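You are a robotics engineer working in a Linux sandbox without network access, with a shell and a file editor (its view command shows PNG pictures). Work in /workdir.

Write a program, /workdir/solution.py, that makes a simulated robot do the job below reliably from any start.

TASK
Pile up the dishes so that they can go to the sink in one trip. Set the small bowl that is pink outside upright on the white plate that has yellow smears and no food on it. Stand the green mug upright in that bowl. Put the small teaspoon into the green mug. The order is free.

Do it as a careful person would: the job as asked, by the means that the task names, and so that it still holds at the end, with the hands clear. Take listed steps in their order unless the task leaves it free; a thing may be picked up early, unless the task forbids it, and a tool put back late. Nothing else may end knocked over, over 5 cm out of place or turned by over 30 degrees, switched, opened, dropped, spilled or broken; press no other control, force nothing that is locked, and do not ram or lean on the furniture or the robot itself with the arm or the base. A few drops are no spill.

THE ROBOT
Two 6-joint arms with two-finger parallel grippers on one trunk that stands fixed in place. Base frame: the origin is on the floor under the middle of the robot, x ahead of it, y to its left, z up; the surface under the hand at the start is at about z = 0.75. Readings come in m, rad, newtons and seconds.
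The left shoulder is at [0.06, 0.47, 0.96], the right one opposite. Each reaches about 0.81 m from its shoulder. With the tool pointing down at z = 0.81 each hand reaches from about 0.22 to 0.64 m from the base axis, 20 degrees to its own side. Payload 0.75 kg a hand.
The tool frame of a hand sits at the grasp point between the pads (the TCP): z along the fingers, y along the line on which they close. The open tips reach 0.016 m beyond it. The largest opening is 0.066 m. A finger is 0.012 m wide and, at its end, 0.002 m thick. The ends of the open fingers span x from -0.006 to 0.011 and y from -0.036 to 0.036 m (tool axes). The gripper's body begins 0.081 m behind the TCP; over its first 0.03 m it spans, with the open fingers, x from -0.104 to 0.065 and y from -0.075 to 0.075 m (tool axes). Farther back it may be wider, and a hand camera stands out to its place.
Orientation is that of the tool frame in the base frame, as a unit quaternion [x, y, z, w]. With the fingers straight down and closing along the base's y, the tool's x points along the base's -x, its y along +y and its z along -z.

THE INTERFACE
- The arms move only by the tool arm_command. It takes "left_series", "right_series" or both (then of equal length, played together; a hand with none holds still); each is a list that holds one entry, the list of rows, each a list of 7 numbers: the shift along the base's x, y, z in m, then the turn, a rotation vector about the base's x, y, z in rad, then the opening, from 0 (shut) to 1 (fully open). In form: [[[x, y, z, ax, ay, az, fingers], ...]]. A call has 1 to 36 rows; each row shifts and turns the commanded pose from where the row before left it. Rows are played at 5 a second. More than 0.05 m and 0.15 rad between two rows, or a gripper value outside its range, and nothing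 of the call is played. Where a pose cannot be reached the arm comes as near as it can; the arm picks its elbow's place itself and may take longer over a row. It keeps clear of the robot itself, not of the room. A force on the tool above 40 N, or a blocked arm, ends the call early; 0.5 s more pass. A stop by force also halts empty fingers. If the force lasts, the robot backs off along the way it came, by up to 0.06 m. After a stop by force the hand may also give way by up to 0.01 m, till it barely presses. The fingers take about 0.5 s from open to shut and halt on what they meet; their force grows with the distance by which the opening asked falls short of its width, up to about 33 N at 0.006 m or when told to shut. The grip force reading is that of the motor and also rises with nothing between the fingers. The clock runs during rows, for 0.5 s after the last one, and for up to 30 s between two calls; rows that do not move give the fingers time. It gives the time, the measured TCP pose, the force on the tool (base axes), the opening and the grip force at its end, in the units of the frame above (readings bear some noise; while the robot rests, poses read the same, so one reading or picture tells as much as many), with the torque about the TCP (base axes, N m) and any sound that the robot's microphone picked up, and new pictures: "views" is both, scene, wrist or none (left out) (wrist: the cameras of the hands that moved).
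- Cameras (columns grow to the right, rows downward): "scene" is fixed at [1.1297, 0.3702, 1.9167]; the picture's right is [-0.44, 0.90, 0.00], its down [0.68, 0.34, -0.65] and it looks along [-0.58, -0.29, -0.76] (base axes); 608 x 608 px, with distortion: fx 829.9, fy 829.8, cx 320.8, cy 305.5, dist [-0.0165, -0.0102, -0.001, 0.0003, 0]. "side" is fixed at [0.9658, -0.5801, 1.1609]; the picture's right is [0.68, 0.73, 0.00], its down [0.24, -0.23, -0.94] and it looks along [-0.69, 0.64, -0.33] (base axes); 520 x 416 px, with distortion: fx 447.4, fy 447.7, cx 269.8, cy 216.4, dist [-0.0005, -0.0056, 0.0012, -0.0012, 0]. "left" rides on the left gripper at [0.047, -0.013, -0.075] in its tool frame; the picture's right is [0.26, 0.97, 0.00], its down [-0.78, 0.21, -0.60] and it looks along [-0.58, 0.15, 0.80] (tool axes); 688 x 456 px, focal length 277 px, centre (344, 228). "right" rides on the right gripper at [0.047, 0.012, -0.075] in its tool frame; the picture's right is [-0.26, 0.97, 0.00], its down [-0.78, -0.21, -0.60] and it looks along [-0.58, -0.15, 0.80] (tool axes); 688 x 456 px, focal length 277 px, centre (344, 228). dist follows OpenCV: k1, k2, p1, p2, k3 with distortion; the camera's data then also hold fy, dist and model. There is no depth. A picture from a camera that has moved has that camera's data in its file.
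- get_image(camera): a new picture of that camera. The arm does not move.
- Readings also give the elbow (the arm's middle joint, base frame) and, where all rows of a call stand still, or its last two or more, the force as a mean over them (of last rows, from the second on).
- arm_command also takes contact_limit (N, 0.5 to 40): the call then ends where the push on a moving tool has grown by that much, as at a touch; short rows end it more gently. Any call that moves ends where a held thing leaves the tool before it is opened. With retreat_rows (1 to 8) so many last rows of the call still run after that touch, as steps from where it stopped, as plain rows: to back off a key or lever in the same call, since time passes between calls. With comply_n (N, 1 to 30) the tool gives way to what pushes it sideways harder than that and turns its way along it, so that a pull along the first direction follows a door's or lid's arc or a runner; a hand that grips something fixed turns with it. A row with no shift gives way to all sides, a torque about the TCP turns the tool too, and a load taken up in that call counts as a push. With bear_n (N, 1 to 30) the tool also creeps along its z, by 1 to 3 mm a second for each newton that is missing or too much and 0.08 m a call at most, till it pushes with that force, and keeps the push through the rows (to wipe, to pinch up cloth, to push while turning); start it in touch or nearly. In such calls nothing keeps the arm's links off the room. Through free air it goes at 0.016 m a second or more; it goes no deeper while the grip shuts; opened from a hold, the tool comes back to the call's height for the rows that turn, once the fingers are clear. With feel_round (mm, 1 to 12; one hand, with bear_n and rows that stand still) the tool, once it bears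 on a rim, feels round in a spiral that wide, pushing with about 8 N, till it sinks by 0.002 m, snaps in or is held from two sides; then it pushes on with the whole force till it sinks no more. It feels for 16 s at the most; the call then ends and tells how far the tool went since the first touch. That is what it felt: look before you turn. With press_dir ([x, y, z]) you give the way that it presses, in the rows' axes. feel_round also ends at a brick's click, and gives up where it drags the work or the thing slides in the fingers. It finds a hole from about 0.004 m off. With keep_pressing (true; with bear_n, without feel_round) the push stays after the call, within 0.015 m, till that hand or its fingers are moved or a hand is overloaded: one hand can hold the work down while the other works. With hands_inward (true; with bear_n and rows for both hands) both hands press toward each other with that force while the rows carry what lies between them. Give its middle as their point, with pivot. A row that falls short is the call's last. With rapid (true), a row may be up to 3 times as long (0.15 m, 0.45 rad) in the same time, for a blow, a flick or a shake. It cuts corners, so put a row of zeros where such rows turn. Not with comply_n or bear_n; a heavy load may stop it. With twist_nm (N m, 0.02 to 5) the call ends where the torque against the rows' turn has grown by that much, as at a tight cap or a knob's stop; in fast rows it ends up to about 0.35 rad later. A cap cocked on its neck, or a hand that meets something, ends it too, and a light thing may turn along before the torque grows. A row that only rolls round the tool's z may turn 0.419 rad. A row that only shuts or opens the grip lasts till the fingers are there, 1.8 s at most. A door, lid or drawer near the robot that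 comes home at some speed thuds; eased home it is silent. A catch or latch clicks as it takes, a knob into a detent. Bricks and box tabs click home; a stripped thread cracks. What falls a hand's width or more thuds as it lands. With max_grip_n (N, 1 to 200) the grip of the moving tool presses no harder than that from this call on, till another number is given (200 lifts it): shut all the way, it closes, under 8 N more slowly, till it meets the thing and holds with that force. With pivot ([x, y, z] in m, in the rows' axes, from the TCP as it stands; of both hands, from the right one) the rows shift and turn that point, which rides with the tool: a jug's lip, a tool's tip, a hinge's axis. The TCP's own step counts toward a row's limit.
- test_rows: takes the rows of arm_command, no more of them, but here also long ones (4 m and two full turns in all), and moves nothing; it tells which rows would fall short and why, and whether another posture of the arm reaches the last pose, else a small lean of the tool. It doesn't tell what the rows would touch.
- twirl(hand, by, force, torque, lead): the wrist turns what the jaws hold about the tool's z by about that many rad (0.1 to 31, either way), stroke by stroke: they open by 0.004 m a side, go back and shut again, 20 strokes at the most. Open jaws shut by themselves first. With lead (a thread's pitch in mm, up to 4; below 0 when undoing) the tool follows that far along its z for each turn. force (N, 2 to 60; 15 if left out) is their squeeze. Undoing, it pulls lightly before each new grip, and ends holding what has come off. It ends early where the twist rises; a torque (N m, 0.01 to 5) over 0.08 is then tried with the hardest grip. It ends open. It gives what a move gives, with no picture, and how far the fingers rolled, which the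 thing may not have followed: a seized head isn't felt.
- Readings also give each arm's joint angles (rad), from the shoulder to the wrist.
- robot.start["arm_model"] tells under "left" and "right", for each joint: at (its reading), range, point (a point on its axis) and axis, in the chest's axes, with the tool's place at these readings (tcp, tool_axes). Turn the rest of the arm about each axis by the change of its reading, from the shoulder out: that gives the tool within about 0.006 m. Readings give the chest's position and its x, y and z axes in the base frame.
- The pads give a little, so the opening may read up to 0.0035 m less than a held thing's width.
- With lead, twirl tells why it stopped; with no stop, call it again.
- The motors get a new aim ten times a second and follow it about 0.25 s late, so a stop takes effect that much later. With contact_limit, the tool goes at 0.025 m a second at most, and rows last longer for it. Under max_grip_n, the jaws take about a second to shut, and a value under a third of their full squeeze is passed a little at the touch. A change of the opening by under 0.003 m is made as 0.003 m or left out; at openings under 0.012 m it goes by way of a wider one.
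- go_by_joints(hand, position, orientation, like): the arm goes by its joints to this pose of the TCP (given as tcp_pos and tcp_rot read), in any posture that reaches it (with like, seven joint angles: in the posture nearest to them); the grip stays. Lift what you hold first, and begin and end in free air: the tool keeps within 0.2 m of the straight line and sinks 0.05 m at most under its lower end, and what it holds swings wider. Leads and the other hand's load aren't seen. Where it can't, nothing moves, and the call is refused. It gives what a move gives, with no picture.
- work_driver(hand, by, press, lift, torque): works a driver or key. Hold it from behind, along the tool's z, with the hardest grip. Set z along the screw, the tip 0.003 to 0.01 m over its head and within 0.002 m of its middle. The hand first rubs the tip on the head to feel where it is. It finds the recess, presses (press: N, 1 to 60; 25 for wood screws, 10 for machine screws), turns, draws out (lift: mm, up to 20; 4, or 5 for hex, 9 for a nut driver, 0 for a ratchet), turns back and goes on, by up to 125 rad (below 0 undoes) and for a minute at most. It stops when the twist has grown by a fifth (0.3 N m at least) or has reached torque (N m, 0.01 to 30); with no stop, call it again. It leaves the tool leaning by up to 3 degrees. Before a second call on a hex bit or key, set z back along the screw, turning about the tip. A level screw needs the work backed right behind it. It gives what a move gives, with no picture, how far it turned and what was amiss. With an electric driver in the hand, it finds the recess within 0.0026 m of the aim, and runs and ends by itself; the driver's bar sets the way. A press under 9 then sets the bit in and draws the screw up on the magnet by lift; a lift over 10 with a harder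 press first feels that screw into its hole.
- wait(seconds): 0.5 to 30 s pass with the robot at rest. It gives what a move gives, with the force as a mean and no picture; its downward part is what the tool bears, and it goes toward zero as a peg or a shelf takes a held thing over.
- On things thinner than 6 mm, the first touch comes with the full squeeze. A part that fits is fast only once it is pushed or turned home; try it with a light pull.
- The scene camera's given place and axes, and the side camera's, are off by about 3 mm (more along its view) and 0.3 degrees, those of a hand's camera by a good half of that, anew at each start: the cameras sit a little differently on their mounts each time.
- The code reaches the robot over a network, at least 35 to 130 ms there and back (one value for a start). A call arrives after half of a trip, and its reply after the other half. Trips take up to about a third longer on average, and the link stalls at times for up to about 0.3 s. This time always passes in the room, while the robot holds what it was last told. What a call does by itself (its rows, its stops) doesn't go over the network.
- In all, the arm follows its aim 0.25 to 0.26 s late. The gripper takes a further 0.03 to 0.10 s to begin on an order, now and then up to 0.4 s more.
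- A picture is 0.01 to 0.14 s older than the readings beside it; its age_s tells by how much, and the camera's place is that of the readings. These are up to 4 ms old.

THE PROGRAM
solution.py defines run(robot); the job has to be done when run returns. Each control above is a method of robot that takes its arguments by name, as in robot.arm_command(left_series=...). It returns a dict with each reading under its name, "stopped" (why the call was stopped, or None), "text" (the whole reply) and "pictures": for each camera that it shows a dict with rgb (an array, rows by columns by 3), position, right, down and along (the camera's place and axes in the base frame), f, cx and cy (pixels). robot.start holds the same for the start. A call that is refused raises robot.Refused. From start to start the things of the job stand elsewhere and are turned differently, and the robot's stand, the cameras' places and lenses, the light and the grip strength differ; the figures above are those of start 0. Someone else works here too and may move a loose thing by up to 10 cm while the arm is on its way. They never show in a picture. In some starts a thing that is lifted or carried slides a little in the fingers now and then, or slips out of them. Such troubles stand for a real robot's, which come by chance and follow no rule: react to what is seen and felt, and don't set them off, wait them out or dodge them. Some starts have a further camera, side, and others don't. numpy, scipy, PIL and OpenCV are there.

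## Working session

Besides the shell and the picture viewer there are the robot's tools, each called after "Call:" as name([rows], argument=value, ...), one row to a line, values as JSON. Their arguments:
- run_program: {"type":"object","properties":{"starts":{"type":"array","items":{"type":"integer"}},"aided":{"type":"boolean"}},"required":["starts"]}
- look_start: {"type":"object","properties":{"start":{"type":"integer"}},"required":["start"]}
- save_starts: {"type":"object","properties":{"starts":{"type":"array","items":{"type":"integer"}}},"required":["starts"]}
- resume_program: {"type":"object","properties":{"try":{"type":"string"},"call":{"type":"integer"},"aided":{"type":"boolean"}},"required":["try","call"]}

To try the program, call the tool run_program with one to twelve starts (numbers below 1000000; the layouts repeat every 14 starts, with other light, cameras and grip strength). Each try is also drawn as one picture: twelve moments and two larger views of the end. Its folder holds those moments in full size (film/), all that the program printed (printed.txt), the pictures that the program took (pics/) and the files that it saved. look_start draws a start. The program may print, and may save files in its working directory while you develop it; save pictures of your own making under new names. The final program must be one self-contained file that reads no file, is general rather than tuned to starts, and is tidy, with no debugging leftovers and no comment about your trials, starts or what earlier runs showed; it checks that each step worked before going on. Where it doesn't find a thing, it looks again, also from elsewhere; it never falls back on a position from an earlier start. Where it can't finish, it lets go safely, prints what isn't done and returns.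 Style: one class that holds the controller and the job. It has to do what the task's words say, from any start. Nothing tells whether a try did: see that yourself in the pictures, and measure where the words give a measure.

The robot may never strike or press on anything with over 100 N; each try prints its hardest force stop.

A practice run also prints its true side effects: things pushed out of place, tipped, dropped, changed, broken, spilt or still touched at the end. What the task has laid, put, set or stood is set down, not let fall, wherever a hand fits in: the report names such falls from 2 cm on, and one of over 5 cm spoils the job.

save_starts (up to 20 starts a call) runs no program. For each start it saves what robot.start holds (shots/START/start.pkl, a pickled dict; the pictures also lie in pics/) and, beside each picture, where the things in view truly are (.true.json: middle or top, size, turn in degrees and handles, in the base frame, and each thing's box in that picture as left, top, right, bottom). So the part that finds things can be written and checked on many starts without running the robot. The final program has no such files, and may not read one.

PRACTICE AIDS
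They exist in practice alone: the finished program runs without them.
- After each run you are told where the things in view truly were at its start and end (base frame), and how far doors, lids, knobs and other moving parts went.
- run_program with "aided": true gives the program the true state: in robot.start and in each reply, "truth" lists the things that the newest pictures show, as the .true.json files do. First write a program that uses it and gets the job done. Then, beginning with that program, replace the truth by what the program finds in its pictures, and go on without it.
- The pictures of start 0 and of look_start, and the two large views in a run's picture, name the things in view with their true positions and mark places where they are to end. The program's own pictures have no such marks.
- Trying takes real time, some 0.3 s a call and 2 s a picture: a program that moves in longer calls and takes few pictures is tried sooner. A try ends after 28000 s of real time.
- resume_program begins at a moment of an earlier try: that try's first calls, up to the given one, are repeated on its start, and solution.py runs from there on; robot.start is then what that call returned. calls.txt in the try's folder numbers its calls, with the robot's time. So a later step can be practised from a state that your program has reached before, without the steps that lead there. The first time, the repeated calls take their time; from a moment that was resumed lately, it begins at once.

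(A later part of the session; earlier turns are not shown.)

```bash
cd /workdir && sed -n 1,360p src/d_job.py
```

```text
# ------------------------------------------------------------------- the job

class DishPiler:
    """Sees the dishes, moves the arms and does the job.

    A step that does not go as expected raises RuntimeError; the hand then lets
    go safely and the job goes on from a fresh look at the table.
    """

    def __init__(self, robot):
        self.robot = robot
        self.joints, self.gap = {}, {}
        self.take_readings(robot.start)
        self.sliding = {hand: np.zeros(6) for hand in HANDS}
        self.beyond = {hand: lead(self.joints[hand], self.sliding[hand]) for hand in HANDS}
        self.opening = {hand: 1.0 for hand in HANDS}
        # Where each tool truly is beside its reading, how sure that is, and in which posture it was found.
        self.error = {hand: np.r_[-0.006 * UP, 0.0, 0.0, 0.0] for hand in HANDS}
        self.doubt = {hand: np.diag(np.square([0.008] * 3 + [0.04] * 3)) for hand in HANDS}
        self.checked_at = dict(self.joints)
        self.checks = {hand: [(self.joints[hand], self.error[hand], self.doubt[hand])] for hand in HANDS}
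        self.casts = {}
        self.things = {}
        self.backdrop, self.clutter = None, MAST
        self.handle_votes = np.zeros(72)
        self.held = None
        self.spoon_put = False
        self.spoon_found, self.false_spoons = None, []
        self.vain_searches, self.reseatings = 0, 0

    # ---- motion

    def take_readings(self, reply):
        for hand, side in zip(HANDS, (-1, 1)):
            self.joints[hand] = np.array(reply[hand + '_joint angles'])[[0, 1, 3, 4, 5, 6]] * (side, 1, 1, side, 1, side)
            self.gap[hand] = reply[hand + '_finger_gap']

    def tool(self, hand):
        return nudged(forward(hand, self.joints[hand]), self.error[hand])

    def solve(self, hand, tools):
        return inverse(hand, nudged(tools, -self.error[hand]))

    def send(self, hand, moves, openings=None):
        """Play rows. False if they were cut short by the friction of a stretched arm."""
        rows = np.c_[moves, np.full(len(moves), self.opening[hand]) if openings is None else openings]
        for part in np.array_split(rows, (len(rows) + 35) // 36):
            before = self.joints[hand]
            reply = self.robot.arm_command(**{hand + '_series': [part.tolist()]})
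            self.take_readings(reply)
            if reply['stopped']:
                self.beyond[hand] = np.zeros(6)
                if 'force' in reply['stopped'] and stretch(before) + stretch(self.joints[hand]) > 0:
                    return False
                raise RuntimeError(f'the {hand} arm was stopped: {reply["stopped"]}')
        return True

    def set_gap(self, hand, gap, sink=0.0):
        """Open or shut the fingers gently, while the tool sinks by the given depth."""
        moves = np.outer((0.5, 0.5, 0.0, 0.0, 0.0), np.r_[-sink * UP, 0.0, 0.0, 0.0])
        for _ in range(3):
            self.opening[hand] = gap / FULL_GAP
            openings = np.linspace(min(self.gap[hand] / FULL_GAP, 1.0), self.opening[hand], 5)[[1, 2, 3, 4, 4]]
            if self.send(hand, moves, openings):
                return
        raise RuntimeError(f'the {hand} fingers are held up')

    def follow(self, hand, path, speed):
        """Go along a joint path, with the aim ahead of the joints by their sag and friction."""
        for _ in range(8):
            path = paced(hand, np.vstack([self.joints[hand], path]), speed)
            sliding = [self.sliding[hand]]
            for step in np.diff(path, axis=0):
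                sliding.append(np.clip(sliding[-1] + step / 0.002, -1, 1))
            beyond = np.vstack([self.beyond[hand], lead(path, np.array(sliding))[1:]])
            self.sliding[hand], self.beyond[hand] = sliding[-1], beyond[-1]
            aims = forward(hand, path + beyond)
            moves = np.c_[np.diff(aims[:, :3, 3], axis=0), turn_between(aims[:-1], aims[1:])]
            pieces = np.maximum(np.linalg.norm(moves[:, :3], axis=1) / 0.048,
                                np.linalg.norm(moves[:, 3:], axis=1) / 0.145).astype(int) + 1
            if self.send(hand, np.repeat(moves / pieces[:, None], pieces, axis=0)):
                return
            path = path[np.linalg.norm(path[:-1] - self.joints[hand], axis=1).argmin() + 1:]
        raise RuntimeError(f'the {hand} arm is held up')

    def settle(self, hand, goal, tolerance=0.003):
        tolerance += 0.003 * stretch(self.joints[hand])
        for _ in range(3):
            tool = self.tool(hand)
            if max(np.linalg.norm(goal[:3, 3] - tool[:3, 3]), 0.12 * np.linalg.norm(turn_between(tool, goal))) < tolerance:
                return
            errors = self.solve(hand, goal) - self.joints[hand]
            self.follow(hand, self.joints[hand] + errors * (np.abs(errors) > 0.002), 0.015)

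    def smooth(self, path):
        return strain(path).max() < 1.25 and np.abs(np.diff(path, axis=0)).max() < 0.6

    def glide(self, hand, goal, speed=0.015, tolerance=0.003):
        """Move the tool along a straight line."""
        path = self.solve(hand, straight(self.tool(hand), goal))
        if not self.smooth(path):
            raise RuntimeError(f'the {hand} arm cannot go straight there')
        self.follow(hand, path, speed)
        self.settle(hand, goal, tolerance)

    def travel(self, hand, goal):
        """Swing to a posture, raised by the shoulder over all that stands on the table."""
        path = np.linspace(self.joints[hand], goal, 40)
        points = np.r_[BODY, FINGERS]
        obstacles = np.r_[self.obstacles()[1:], TABLE_TOP]
        if self.held:
            points = np.r_[points, placed(self.held.pose, underside(self.held.name))]
        else:
            obstacles[-1, 3] += 0.1
        tools = forward(hand, path)
        far = (np.linalg.norm(tools[:, :3, 3] - tools[[0, -1], None, :3, 3], axis=-1).max(1) > 0.05).any()
        lifted = path.copy()
        for _ in range(4 * far):
            tools = nudged(forward(hand, lifted), self.error[hand])
            rises = ramped(rise_over(placed(tools, points), obstacles, 0.04), tools[:, :3, 3])
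            lifted[:, 1] -= rises / np.maximum(np.linalg.norm((tools[:, :3, 3] - SHOULDER[hand])[:, :2], axis=1), 0.3)
        self.follow(hand, np.vstack([lifted, goal]), 0.02 if self.held else 0.04)

    def swing(self, hand, goal):
        """Travel to a tool pose, going by the check of the hand that was made in the most similar posture."""
        joints = self.solve(hand, goal)
        self.checked_at[hand], self.error[hand], self.doubt[hand] = min(
            self.checks[hand][1:] or self.checks[hand], key=lambda check: np.linalg.norm((check[0] - joints) * (1, 1, 1, 1, 1, 0.2)))
        self.travel(hand, self.solve(hand, goal))

    def park(self, hand):
        if np.abs(self.joints[hand] - PARKED).max() > 0.1:
            self.travel(hand, PARKED)

    def land(self, hand, expected, beyond):
        """Lower the tool in short steps till it is borne, or is `beyond` the height at which it should be.
        The push that builds up is taken off again. Gives how far above that height the tool ends."""
        heights = [self.tool(hand)[2, 3]]
        while heights[-1] > expected - beyond:
            self.follow(hand, self.solve(hand, shifted(self.tool(hand), -0.004 * UP)), 0.01)
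            heights.append(self.tool(hand)[2, 3])
            steps = 2 if heights[-1] < expected + 0.007 else 4
            if len(heights) > steps and (sunk := heights[-1 - steps] - heights[-1]) < 0.0015 * steps:
                self.send(hand, np.r_[(0.004 * steps - sunk) * UP, 0.0, 0.0, 0.0][None])
                break
        return heights[-1] - expected

    # ---- seeing

    def snap(self, camera):
        view = make_view(self.robot.get_image(camera=camera)['pictures'][camera], self.casts.get(camera), camera in HANDS)
        self.casts[camera] = view.cast
        if camera in HANDS:
            view.mount = np.linalg.inv(forward(camera, self.joints[camera])) @ view.camera
            view.camera = self.tool(camera) @ view.mount
        return view

    def standing(self):
        """The round things that are not in the hand, uppermost first."""
        return {name: self.things[name] for name in ('mug', 'bowl', 'plate')
                if name in self.things and not (self.held and self.held.name == name)}

    def stacked(self, name):
        """Whether a thing is too near the middle of its support to be beside it."""
        support = self.standing().get(SUPPORT.get(name))
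        return support is not None and name in self.things and apart(self.things[name], support) < 0.085

    def uncovered(self, view, name):
        """A view without what stands or is held in front of a round thing."""
        order = ['mug', 'bowl', 'plate']
        if name == 'mug' and self.stacked(name):
            view = within_bowl(view, self.things['bowl'])
        if self.held and self.held.name in order:
            order.insert(0, order.pop(order.index(self.held.name)))
        return behind(view, {other: self.things[other] for other in order[:order.index(name)] if other in self.things})

    def freedom(self, name, spread):
        """Spreads of a standing thing's pose; a mug in the bowl may lean."""
        if name == 'mug' and self.stacked(name):
            return np.array([0.002, 0.002, 0.001, 0.04, 0.04, 1e-5])
        return np.array([spread, spread, 1e-5, 1e-5, 1e-5, 1e-5])

    def relocate(self, view, name, area, least):
        """Search an area for a round thing and note its place; False if it does not show there."""
        view = self.uncovered(view, name)
        found = [frame for frame, score in find_round(view, name, area) if score > least]
        if name == 'plate' and not self.stacked('bowl'):
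            found = [frame for frame in found for yellow, food in [plate_marks(view, frame)] if yellow > 0.02 and food < 0.1]
        if not found:
            return False
        known = self.things.get(name, found[0])
        self.things[name] = found[0] @ pose(rotation=about('z', yaw_of(known) - yaw_of(found[0])))
        if name == 'mug' and apart(known, found[0]) > (0.08 if self.stacked(name) else 0.01):
            self.handle_votes[:] = 0.0
        return True

    def seated_mug(self, *views):
        """How the mug leans in the bowl, where it can only rock about its middle,
        and whether the views clearly favour that over the pose noted so far."""
        noted = self.things['mug']
        seat = pose(self.things['bowl'][:3, 3] + ROUND['bowl'].floor * UP, about('z', yaw_of(noted))) @ MUG_SEAT
        middle = pose(ROUND['mug'].height / 2 * UP)
        views = [self.uncovered(view, 'mug') for view in views]

        def score(frames, slack):
            return sum(2 * evidence(view, 'mug', frames, slack) if view.on_hand else evidence(view, 'mug', frames, slack // 2)
                       for view in views)

        found = best_pose(score, lambda x: nudged(seat @ middle, x) @ np.linalg.inv(middle), (0.002, 0.002, 0.001, 0.2, 0.2, 1e-5))
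        return found, score(found, 4) > max(score(noted, 4) + 0.1, 0.45)

    def rest_on_support(self, view, name):
        """Slide a thing along the line of sight to the height of what it stands on, and fit it there."""
        if name == 'mug' and self.stacked(name):
            self.things[name] = self.seated_mug(view)[0]
        else:
            frame = self.things[name]
            height = TABLE + ROUND['plate'].floor * self.stacked(name)
            sight = view.camera[:3, 3] - frame[:3, 3]
            self.things[name] = shifted(frame, sight * (height - frame[2, 3]) / sight[2])
        self.things[name] = refined(self.uncovered(view, name), name, self.things[name], self.freedom(name, 0.01))[0]

    def note_handle(self, view):
        """Turn the mug's frame toward where the views so far show its handle."""
        votes = self.handle_votes + handle_evidence(view, self.things['mug'])
        best = sum(np.roll(votes, step) for step in (-1, 0, 0, 1)).argmax()
        self.handle_votes = np.roll(votes, -best)
        self.things['mug'] = self.things['mug'] @ pose(rotation=about('z', circle(72)[best]))

    def note_spoon(self, view, area, least=0.5):
        """Note the most spoon-like thing in an area that has not turned out to be something else."""
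        for frame, score in find_spoons(behind(view, self.standing(), 4), area):
            if score > least and all(np.abs(frame - false).max() > 0.15 or apart(frame, false) > 0.01 for false in self.false_spoons):
                self.things['spoon'] = self.spoon_found = frame
                return True
        return False

    def survey(self):
        """Find everything on the table with both arms out of the way."""
        for hand in HANDS:
            self.park(hand)
        view = self.snap('scene')
        for name in ('mug', 'bowl', 'plate'):
            known = self.things.get(name)
            if known is not None and self.relocate(view, name, around(known, 0.04), 0.15):
                continue
            if not self.relocate(view, name, WORK_AREA, 0.2):
                self.things.pop(name, None)
        for name in reversed(self.standing()):
            self.rest_on_support(view, name)
        if 'mug' in self.things:
            self.note_handle(view)

        clutter, free = find_clutter(behind(view, self.standing(), 4))
        self.backdrop, self.clutter = view, np.r_[MAST, clutter]
        known = self.things.pop('spoon', None)
        if not self.note_spoon(free, SPOON_AREA) and known is not None and not self.spoon_put:
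            self.note_spoon(free, around(known, 0.07), 0.2)

    def look(self, hand):
        """Fit the hand's true pose, what it holds and what stands around to the scene
        picture and the hand's own. Gives, for each camera, the round things it bears out."""
        scene, wrist = self.snap('scene'), self.snap(hand)
        read, mount = forward(hand, self.joints[hand]), wrist.mount
        moved = np.abs(self.joints[hand] - self.checked_at[hand]).max()
        doubt = self.doubt[hand] + np.diag(np.square([min(0.001 + 0.006 * moved, 0.006)] * 3
                                                     + [min(0.01 + 0.03 * moved, 0.035)] * 3))
        error, held = self.error[hand], self.held if self.held and self.held.name in ROUND else None

        background = wrist
        if held:
            downward = np.r_[-read[2, :3] * (1, 0, 1) * SLIDE[held.name], 0.0, 0.0, 0.0]
            in_hand = np.diag(np.square([0.003, 0.002, 0.003, 0.08, 0.08, 0.05])) + np.outer(downward, downward)
            slide = searched(lambda x, slack: evidence(wrist, held.name, nudged(np.eye(4), x) @ held.pose, slack, mount),
                             np.zeros(6), in_hand)
            self.things[held.name] = nudged(read, error) @ nudged(np.eye(4), slide) @ held.pose
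            background = behind(wrist, {held.name: self.things[held.name]}, 4)

        for name, frame in self.standing().items():
            if name == 'mug' and self.stacked(name) or shows(self.uncovered(scene, name), name, frame):
                continue
            if self.relocate(scene, name, around(frame, 0.13), 0.3):
                self.rest_on_support(scene, name)
        standing = self.standing()

        def agreement(errors, slack):
            cameras = nudged(read, errors) @ mount
            return sum(evidence(background, name, np.broadcast_to(frame, cameras.shape), slack, cameras)
                       for name, frame in standing.items())

        found = searched(agreement, error, doubt)
        wrist.camera = nudged(read, found) @ mount
        if 'mug' in standing and self.stacked('mug'):
            frame, favoured = self.seated_mug(scene, background)
            if favoured:
                standing['mug'] = self.things['mug'] = frame
        names = list(standing) + ([held.name] if held else [])
        if held:
            self.things[held.name] = nudged(read, found) @ nudged(np.eye(4), slide) @ held.pose

        def sightings():
            views = [(camera, name, self.uncovered(view, name)) for camera, view in (('scene', scene), (hand, wrist)) for name in names]
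            return [(camera, name, view) for camera, name, view in views if shows(view, name, self.things[name], slack=4)]

        seen = sightings()

        def state(x):
            tool = nudged(read, error + x[:6])
            frames = {name: nudged(frame, x[6 + 6 * i:12 + 6 * i]) for i, (name, frame) in enumerate(standing.items())}
            if held:
                frames[held.name] = tool @ nudged(np.eye(4), x[-6:]) @ held.pose
            return frames, {'scene': scene.camera, hand: tool @ mount}

        def drawn(x):
            frames, cameras = state(x)
            return [(view, name, frames[name], cameras[camera]) for camera, name, view in seen]

        priors = [doubt] + [np.diag(self.freedom(name, 0.003) ** 2) for name in standing] + ([in_hand] if held else [])
        x = np.r_[found - error, np.zeros(6 * len(standing)), slide if held else []]
        if seen:
            x, covariance = fit_outlines(drawn, x, np.linalg.inv(block_diag(*priors)), (5, 4, 3, 2, 2))
            frames, cameras = state(x)
            self.things.update(frames)
            if any(camera == hand and name in standing for camera, name, _ in seen):
                self.checks[hand].append((self.joints[hand], error + x[:6], covariance[:6, :6]))
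            self.checked_at[hand], self.error[hand], self.doubt[hand] = self.joints[hand], error + x[:6], covariance[:6, :6]
            if held:
                held.pose = nudged(np.eye(4), x[-6:]) @ held.pose
        wrist.camera = self.tool(hand) @ mount
        seen = sightings()
        for _, name, view in seen:
            if name == 'mug' and name in standing:
                self.note_handle(view)
        return SimpleNamespace(hand=hand, scene=scene, wrist=wrist, anywhere={name for _, name, _ in seen},
                               in_wrist={name for camera, name, _ in seen if camera == hand})

    # ---- planning

    def obstacles(self, *leave_out):
        leave_out += (self.held.name,) if self.held else ()
        return np.concatenate([self.clutter] + [cylinders(name, frame) for name, frame in self.things.items()
                                                if name not in leave_out])

    def hold_costs(self, hand, name, frames, holds, most=1.0):
        """What it costs to hold a thing at each of these poses in each of these ways; inf where it can't be."""
        tools = frames[:, None] @ holds
        hanging = hangs(frames)[:, None]
        rise = 0.1 * hanging + 0.06 + 0.03 * (name == 'mug')
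        stages = np.stack([tools, standing_off(tools), shifted(tools, rise[..., None] * UP)])
        joints = self.solve(hand, stages)
        strains = strain(joints).max(0)
        usable = (strains < most) & (np.ptp(joints, axis=0).max(-1) < 1.0)
        if name == 'spoon':
            usable &= ~hanging | (placed(holds, 0.016 * UP[None])[:, 0, 0] < -0.008)
        costs = np.full(usable.shape, np.inf)
        tools = tools[usable]
        fingers = self.obstacles(name, 'plate') if name == 'bowl' else self.obstacles(name)
        room = np.minimum(clearance(placed(tools, BODY), np.r_[self.obstacles(name), TABLE_TOP]),
```

```bash
cd /workdir && sed -n 360,710p src/d_job.py
```

```text
        room = np.minimum(clearance(placed(tools, BODY), np.r_[self.obstacles(name), TABLE_TOP]),
                          clearance(placed(tools, FINGERS), fingers) + (0.025 if hanging.any() else 0.008))
        risk = 3 * np.clip((0.04 - room) / 0.028, 0, 1) ** 2 + 1.5 * unseen(self.backdrop, placed(tools, BODY)).any(-1)
        effort = 1.5 * strains ** 2 + 5 * stretch(joints).max(0) ** 2
        if name == 'spoon':
            effort += 3 * hanging * np.clip(1 - side_on(self.backdrop, frames)[:, None] / 0.8, 0, 1) ** 2
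        costs[usable] = np.where(room > 0.012, effort[usable] + risk, np.inf)
        return costs, joints[0]

    def route(self, hand, name, hold, start, goal):
        """The joint path on which an upright thing is carried over the others to above its goal, or None."""
        swing = (yaw_of(goal @ np.linalg.inv(start)) + np.pi) % (2 * np.pi) - np.pi
        share = np.linspace(0, 1, 30)
        points = np.r_[underside(name), placed(hold, BODY)]
        for angle in (swing, swing - 2 * np.pi * np.sign(swing)):
            frames = pose(start[:3, 3] + share[:, None] * (goal[:3, 3] - start[:3, 3]),
                          about('z', angle * (share - 1) + yaw_of(goal)))
            rises = rise_over(placed(frames, points), np.r_[self.obstacles(name), TABLE_TOP], 0.022)
            path = self.solve(hand, shifted(frames, ramped(rises, frames[:, :3, 3])[:, None] * UP) @ hold)
            if self.smooth(path):
                return path
        return None

    def cheapest(self, name, goals, onward, caution):
        """The cheapest hand, grasp and goal with which a thing can be carried; `onward` is each goal's own cost."""
        takes, holds, risks = grasps(name)
        options = []
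        for hand in HANDS:
            first, start = self.hold_costs(hand, name, self.things[name][None], takes)
            first = first[0] + caution * risks
            usable = np.argsort(first)[:min(np.isfinite(first).sum(), 40000 // len(goals))]
            second, end = self.hold_costs(hand, name, goals, holds[usable])
            total = first[usable] + second + onward[:, None] + 0.08 * np.square(end - start[:, usable])[..., 3:].sum(-1)
            for goal, hold in zip(*np.unravel_index(np.argsort(total, axis=None)[:60], total.shape)):
                options.append(SimpleNamespace(cost=total[goal, hold], hand=hand, goal=goals[goal],
                                               take=takes[usable[hold]], hold=holds[usable[hold]]))
        for option in sorted((option for option in options if option.cost < np.inf), key=lambda option: option.cost):
            if hangs(option.goal) or self.route(option.hand, name, option.hold, self.things[name], option.goal) is not None:
                return option
        return SimpleNamespace(cost=np.inf)

    def free_spots(self, name):
        """Poses on the bare table amid the dishes at which a thing can be left for another grasp."""
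        spots = on_level(((0.32, 0.6), (-0.3, 0.26)), 0.05)
        spots = spots[clearance(spots[:, None, :3, 3] - UP, self.obstacles(name)) > 0.095]
        spots = spots[bare(self.backdrop, spots, 0.08)]
        return (spots[:, None] @ pose(rotation=about('z', circle(12 if name == 'spoon' else 4)))).reshape(-1, 4, 4)

    def onward_costs(self, name, spots, goals):
        """What it would cost to bring a thing from each of these spots to its support."""
        takes, holds, risks = grasps(name)
        costs = np.full(len(spots), np.inf)
        for hand in HANDS:
            last = self.hold_costs(hand, name, goals, holds)[0].min(0) + risks
            usable = np.argsort(last)[:40]
            costs = np.minimum(costs, (self.hold_costs(hand, name, spots, takes[usable])[0] + last[usable]).min(1))
        return costs

    def plan(self, name, aside=False):
        """Which hand takes a thing how, and where it goes: to its support, or else to a free spot."""
        goals = resting_poses(name, self.things[SUPPORT[name]])
        best = self.cheapest(name, goals, np.full(len(goals), np.inf if aside else 0.0), 1.0)
        best.direct = True
        if best.cost > 4.0 and len(spots := self.free_spots(name)):
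            ways = np.linspace(self.things[name][:3, 3], spots[:, :3, 3], 12, axis=1)
            over_others = np.clip(1 - clearance(ways - UP, self.obstacles(name)) / 0.05, 0, 2)
            onward = 3.0 + 3.0 * apart(spots, self.things[name]) + over_others + self.onward_costs(name, spots, goals)
            relay = self.cheapest(name, spots, onward, 0.5)
            relay.direct = False
            best = min(best, relay, key=lambda option: option.cost)
        if best.cost == np.inf:
            self.false_spoons += [self.spoon_found] * (name == 'spoon')
            raise RuntimeError(f'no hand can bring the {name} to the {SUPPORT[name]}')
        return best

    # ---- handling

    def approach(self, name, aside):
        """Bring open fingers just above a thing, following the thing if it has been moved."""
        for _ in range(4):
            plan, planned = self.plan(name, aside), self.things[name]
            hand = plan.hand
            self.park(HANDS[hand == 'left'])
            if name == 'spoon' and plan.direct:
                # Shut fingers will hide the mug, so the hand is checked against it now.
                self.opening[hand] = 1.0
                tool = shifted(plan.goal @ plan.hold, 0.13 * UP)
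                camera_up = tool @ pose(rotation=about('z', np.pi * (tool[2, 0] < 0)))
                self.swing(hand, camera_up if strain(self.solve(hand, camera_up)) < 1.2 else tool)
                self.look(hand)
            self.opening[hand] = OPEN_GAP[name] / FULL_GAP
            self.swing(hand, shifted(standing_off(planned @ plan.take), 0.015 * UP))
            for _ in range(4):
                self.sight(hand, name)
                if apart(self.things[name], planned) > 0.03 or np.linalg.norm(turn_between(self.things[name], planned)) > 0.3:
                    break
                above, tool = raised(self.things[name] @ plan.take, HOVER[name]), self.tool(hand)
                if np.linalg.norm((above - tool)[:3, 3]) < 0.012 and np.linalg.norm(turn_between(above, tool)) < 0.1:
                    return plan
                self.glide(hand, above, tolerance=0.005)
        raise RuntimeError(f'the {name} does not stay in its place')

    def sight(self, hand, name, height_known=False):
        """Make sure of a thing's place, as the hand's own camera sees it."""
        if name == 'spoon':
            view = behind(self.snap(hand), self.standing(), 4)
            spreads = (0.014, 0.012, 0.002 if height_known else 0.006, 0.06, 0.05, 0.07)
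            spoon = fitted_spoon(view, levelled(self.things[name]), spreads)
            if spoon is not None:
                self.things[name] = spoon
                return
            self.false_spoons.append(self.spoon_found)
        elif name in self.look(hand).anywhere:
            return
        raise RuntimeError(f'the {name} is not where it was')

    def reach(self, name, plan):
        """Bring the open fingers round a thing. For the spoon they feel for the table."""
        hand = plan.hand
        for _ in range(3):
            grasp = self.things[name] @ plan.take
            self.glide(hand, raised(grasp, 0.018 if name == 'spoon' else 0.04), tolerance=0.004)
            if name == 'spoon':
                self.land(hand, grasp[2, 3], 0.02)
                lowest = placed(self.tool(hand), TIPS * (1, self.gap[hand], 1))[:, 2].min()
                self.error[hand] = self.error[hand] + np.r_[(TABLE - lowest) * UP, 0.0, 0.0, 0.0]
            else:
                self.glide(hand, grasp, 0.01)
            self.sight(hand, name, height_known=True)
            tool = self.tool(hand)
            miss = (self.things[name] @ plan.take - tool)[:3, 3]
            if np.linalg.norm(miss) < 0.012 and abs(miss @ tool[:3, 1]) < 0.007:
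                return
            self.glide(hand, raised(tool, HOVER[name]), tolerance=0.02)
            if np.linalg.norm(miss) > 0.04:
                break
        raise RuntimeError(f'the fingers do not get round the {name}')

    def pick(self, name, plan):
        hand = plan.hand
        self.reach(name, plan)
        # For the flat spoon the fingertips have to stay on the table as they shut.
        self.set_gap(hand, 0.0, (name == 'spoon') * (0.003 + abs(self.tool(hand)[2, 1]) * self.gap[hand] / 2))
        if not HOLDING_GAP < self.gap[hand] < WIDEST_HOLD[name]:
            raise RuntimeError(f'the fingers did not shut on the {name} as they should')
        # The pads centre and align the thing; within their plane it stays as it lay.
        tool = self.tool(hand)
        off = np.linalg.inv(tool) @ self.things[name] @ plan.take
        off = nudged(np.eye(4), np.r_[off[:3, 3], turn_between(np.eye(4), off)] * (1, 0, 1, 0, 1, 0))
        self.held = SimpleNamespace(hand=hand, name=name, pose=off @ np.linalg.inv(plan.hold), overlap=overlap(name, plan.hold),
                                    origin=self.things[name] @ plan.take @ np.linalg.inv(plan.hold))
        if name in ROUND and stretch(self.joints[hand]) > 0.5:
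            # A stretched arm gets a load up only if it is drawn in briskly as it rises.
            inward = 0.04 * unit((SHOULDER[hand] - tool[:3, 3]) * (1, 1, 0))
            self.follow(hand, self.solve(hand, straight(tool, shifted(tool, inward + 0.06 * UP))), 0.03)
            self.held.origin = shifted(self.held.origin, inward)
        else:
            self.glide(hand, shifted(tool, 0.025 * UP), 0.01, 0.01)
        self.check_hold()

    def check_hold(self):
        """Look at the held thing, which may have slid in the fingers."""
        held = self.held
        if self.gap[held.hand] < HOLDING_GAP:
            raise RuntimeError(f'the {held.name} has slipped out of the fingers')
        seen = self.look(held.hand)
        tool = self.tool(held.hand)
        frame = tool @ held.pose
        if held.name == 'spoon' and hangs(frame) and clearance(placed(frame, SPOON[-1:]), self.obstacles()) > 0.005:
            if (swung := swung_spoon(seen.scene, self.backdrop, tool, frame)) is not None:
                held.pose = np.linalg.inv(tool) @ swung
        self.things[held.name] = tool @ held.pose
        return seen

    def held_badly(self):
        """Whether a dish has slid down to the fingertips."""
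        held = self.held
        return held.name in ROUND and overlap(held.name, np.linalg.inv(held.pose)) < min(held.overlap - 0.008, 0.014)

    def carry(self, goals, height):
        """Bring the held thing to a height above the best of these poses, and give that pose's index."""
        hand, name, hold = self.held.hand, self.held.name, np.linalg.inv(self.held.pose)
        costs, joints = self.hold_costs(hand, name, goals, hold[None], 1.15)
        costs = costs[:, 0] + 0.3 * np.square(joints[:, 0] - self.joints[hand])[:, 3:].sum(1)
        for best in [index for index in np.argsort(costs) if costs[index] < np.inf]:
            above = shifted(goals[best], height * UP)
            if hangs(above) or hangs(self.things[name]):
                self.swing(hand, above @ hold)
            elif (path := self.route(hand, name, hold, self.things[name], above)) is not None:
                self.follow(hand, path, 0.02)
            else:
                continue
            self.settle(hand, above @ hold)
            return best
        raise RuntimeError(f'the {name} cannot be carried to its place')

    def deliver(self, spot=None):
        """Carry the held thing to its support, or else to a spot on the table, and set it down."""
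        hand, name = self.held.hand, self.held.name
        support = SUPPORT[name] if spot is None else None

        def goals():
            return resting_poses(name, self.things[support]) if support else spot[None]

        hover = ROUND[support].height - ROUND[support].floor + 0.025 if support else 0.025
        best = self.carry(goals(), hover + 0.04 * (support == 'mug'))
        for _ in range(4):
            seen = self.check_hold()
            if support and support not in seen.anywhere:
                raise RuntimeError(f'the {support} is not where it was')
            goal = goals()[best]
            if apart(self.things[name], goal) > 0.02 or np.linalg.norm(turn_between(self.things[name], goal)) > 0.25:
                best = self.carry(goals(), hover)
            elif apart(self.things[name], goal) > 0.006 or self.things[name][2, 3] > goal[2, 3] + hover + 0.02:
                self.glide(hand, shifted(goal, hover * UP) @ np.linalg.inv(self.held.pose))
            else:
                break
        else:
            raise RuntimeError(f'the {name} does not come to rest above its place')
        self.glide(hand, shifted(goal, 0.022 * UP) @ np.linalg.inv(self.held.pose), 0.012)
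        self.check_hold()
        if apart(goals()[best], goal) > 0.015:
            raise RuntimeError(f'the {support} has moved')
        goal = goals()[best] @ np.linalg.inv(self.held.pose)
        self.glide(hand, shifted(goal, 0.01 * UP), 0.008)
        # A push through the spoon would rock the mug, so the spoon is let go just short of the floor.
        self.land(hand, goal[2, 3] + 0.007 * (support == 'mug'), 0.0)
        self.let_go(hand)
        self.spoon_put |= support == 'mug'

    def let_go(self, hand):
        if self.held:
            self.things[self.held.name] = self.tool(hand) @ self.held.pose
        self.held = None
        self.set_gap(hand, min(max(self.gap[hand] + 0.023, 0.03), FULL_GAP))
        self.glide(hand, raised(self.tool(hand), 0.05), 0.012, 0.02)

    def back_off(self):
        """After a trouble: put down what is still held, and draw the hand away."""
        for hand in HANDS:
            if np.abs(self.joints[hand] - PARKED).max() < 0.1:
                continue
            with suppress(RuntimeError, self.robot.Refused):
                self.send(hand, np.zeros((2, 6)))
                if self.held and self.gap[hand] > HOLDING_GAP:
                    self.glide(hand, shifted(self.tool(hand), 0.03 * UP), tolerance=0.02)
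                    self.check_hold()
                    self.deliver(self.held.origin)
                    continue
            with suppress(RuntimeError, self.robot.Refused):
                if self.held and self.gap[hand] > HOLDING_GAP:
                    tool = self.tool(hand)
                    lowest = placed(tool @ self.held.pose, underside(self.held.name))[:, 2].min()
                    self.land(hand, tool[2, 3] - lowest + TABLE, 0.0)
            with suppress(RuntimeError, self.robot.Refused):
                self.let_go(hand)

    # ---- the steps

    def vantage(self, target, distance):
        """Look down on a point with the camera of whichever hand gets there best."""
        yaw, tilt = grid(circle(24), np.radians([10, 20, 30, 40])).T
        tools = pose(target + distance * UP, about('z', yaw) @ about('y', np.pi + tilt)) @ pose(-CAMERA)
        room = clearance(placed(tools, np.r_[BODY, FINGERS]), self.obstacles())
        joints = {hand: self.solve(hand, tools) for hand in HANDS}
        costs = {hand: strain(angles) + 0.1 * stretch(angles) + (tilt - 0.45) ** 2 + 9 * (room < 0.04)
                 for hand, angles in joints.items()}
        hand = min(HANDS, key=lambda hand: costs[hand].min())
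        if costs[hand].min() > 1.3:
            return None
        self.park(HANDS[hand == 'left'])
        self.opening[hand] = 1.0
        self.swing(hand, tools[costs[hand].argmin()])
        return self.look(hand)

    def search(self, name):
        """Look for a thing from above, with the hands' cameras."""
        for target in on_level(((0.33, 0.6), (-0.3, 0.31)), 0.2):
            seen = self.vantage(target[:3, 3], 0.32)
            area = around(target, 0.22)
            if seen and (self.note_spoon(seen.wrist, area) if name == 'spoon' else self.relocate(seen.wrist, name, area, 0.3)):
                if name != 'spoon':
                    self.rest_on_support(seen.wrist, name)
                return
        self.false_spoons = []
        self.vain_searches += 1
        raise RuntimeError(f'the {name} was not found')

    def sits(self, name):
        """Whether the bowl or the mug stands upright amid its support."""
        return (self.stacked(name) and apart(self.things[name], self.things[SUPPORT[name]]) < 0.022
                and tilt_of(self.things[name]) < 10 + 2 * self.reseatings)

    def undone(self):
        """The things that are not in their places yet, in the order in which they are to be moved."""
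        self.survey()
        for name in ('plate', 'bowl', 'mug'):
            if name not in self.things:
                self.search(name)
        spoon_in_doubt = self.spoon_put or 'spoon' not in self.things
        for distance, aside in ((0.16, 0.0), (0.15, 0.025), (0.15, -0.025)):
            if self.sits('bowl') and self.stacked('mug') and (spoon_in_doubt or not self.sits('mug')):
                seen = self.vantage(self.things['mug'][:3, 3] + (0.0, aside, ROUND['mug'].height), distance)
                if spoon_in_doubt:
                    spoon = seen and spoon_in_mug(seen.wrist, self.things['mug'])
                    self.spoon_put, spoon_in_doubt = spoon is not None, spoon is None
                    if self.spoon_put:
                        self.things['spoon'] = spoon
        left = [name for name in ('bowl', 'mug') if not self.sits(name)]
        return left + ['spoon'] * bool(left or not self.spoon_put)

    def move(self, name):
        """Bring a thing to its place, or a step nearer to it."""
        aside = name == 'bowl' and self.stacked('mug')
        if aside:
            name = 'mug'
        if name not in self.things:
            self.search(name)
        plan = self.approach(name, aside)
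        if name == 'mug' and self.stacked(name):
            self.reseatings += 1
            if self.spoon_put:
                self.things.pop('spoon', None)
        self.pick(name, plan)
        if self.held_badly() and self.held.origin[2, 3] < TABLE + 0.01:
            self.deliver(self.held.origin)
        else:
            self.deliver(None if plan.direct else plan.goal)

    def run(self):
        left = list(SUPPORT)
        for moves_left in range(MOST_MOVES, -1, -1):
            try:
                left = self.undone()
                if not left or not moves_left:
                    break
                self.move(left[0])
            except (RuntimeError, self.robot.Refused) as trouble:
                print('Trouble:', trouble)
                self.back_off()
                if self.vain_searches == 2:
                    break
        for hand in HANDS:
            with suppress(RuntimeError, self.robot.Refused):
                self.park(hand)
        for name in left:
            print(f'Not done: the {name} was not seen in its place {"on" if name == "bowl" else "in"} the {SUPPORT[name]}.')


def run(robot):
    DishPiler(robot).run()
```

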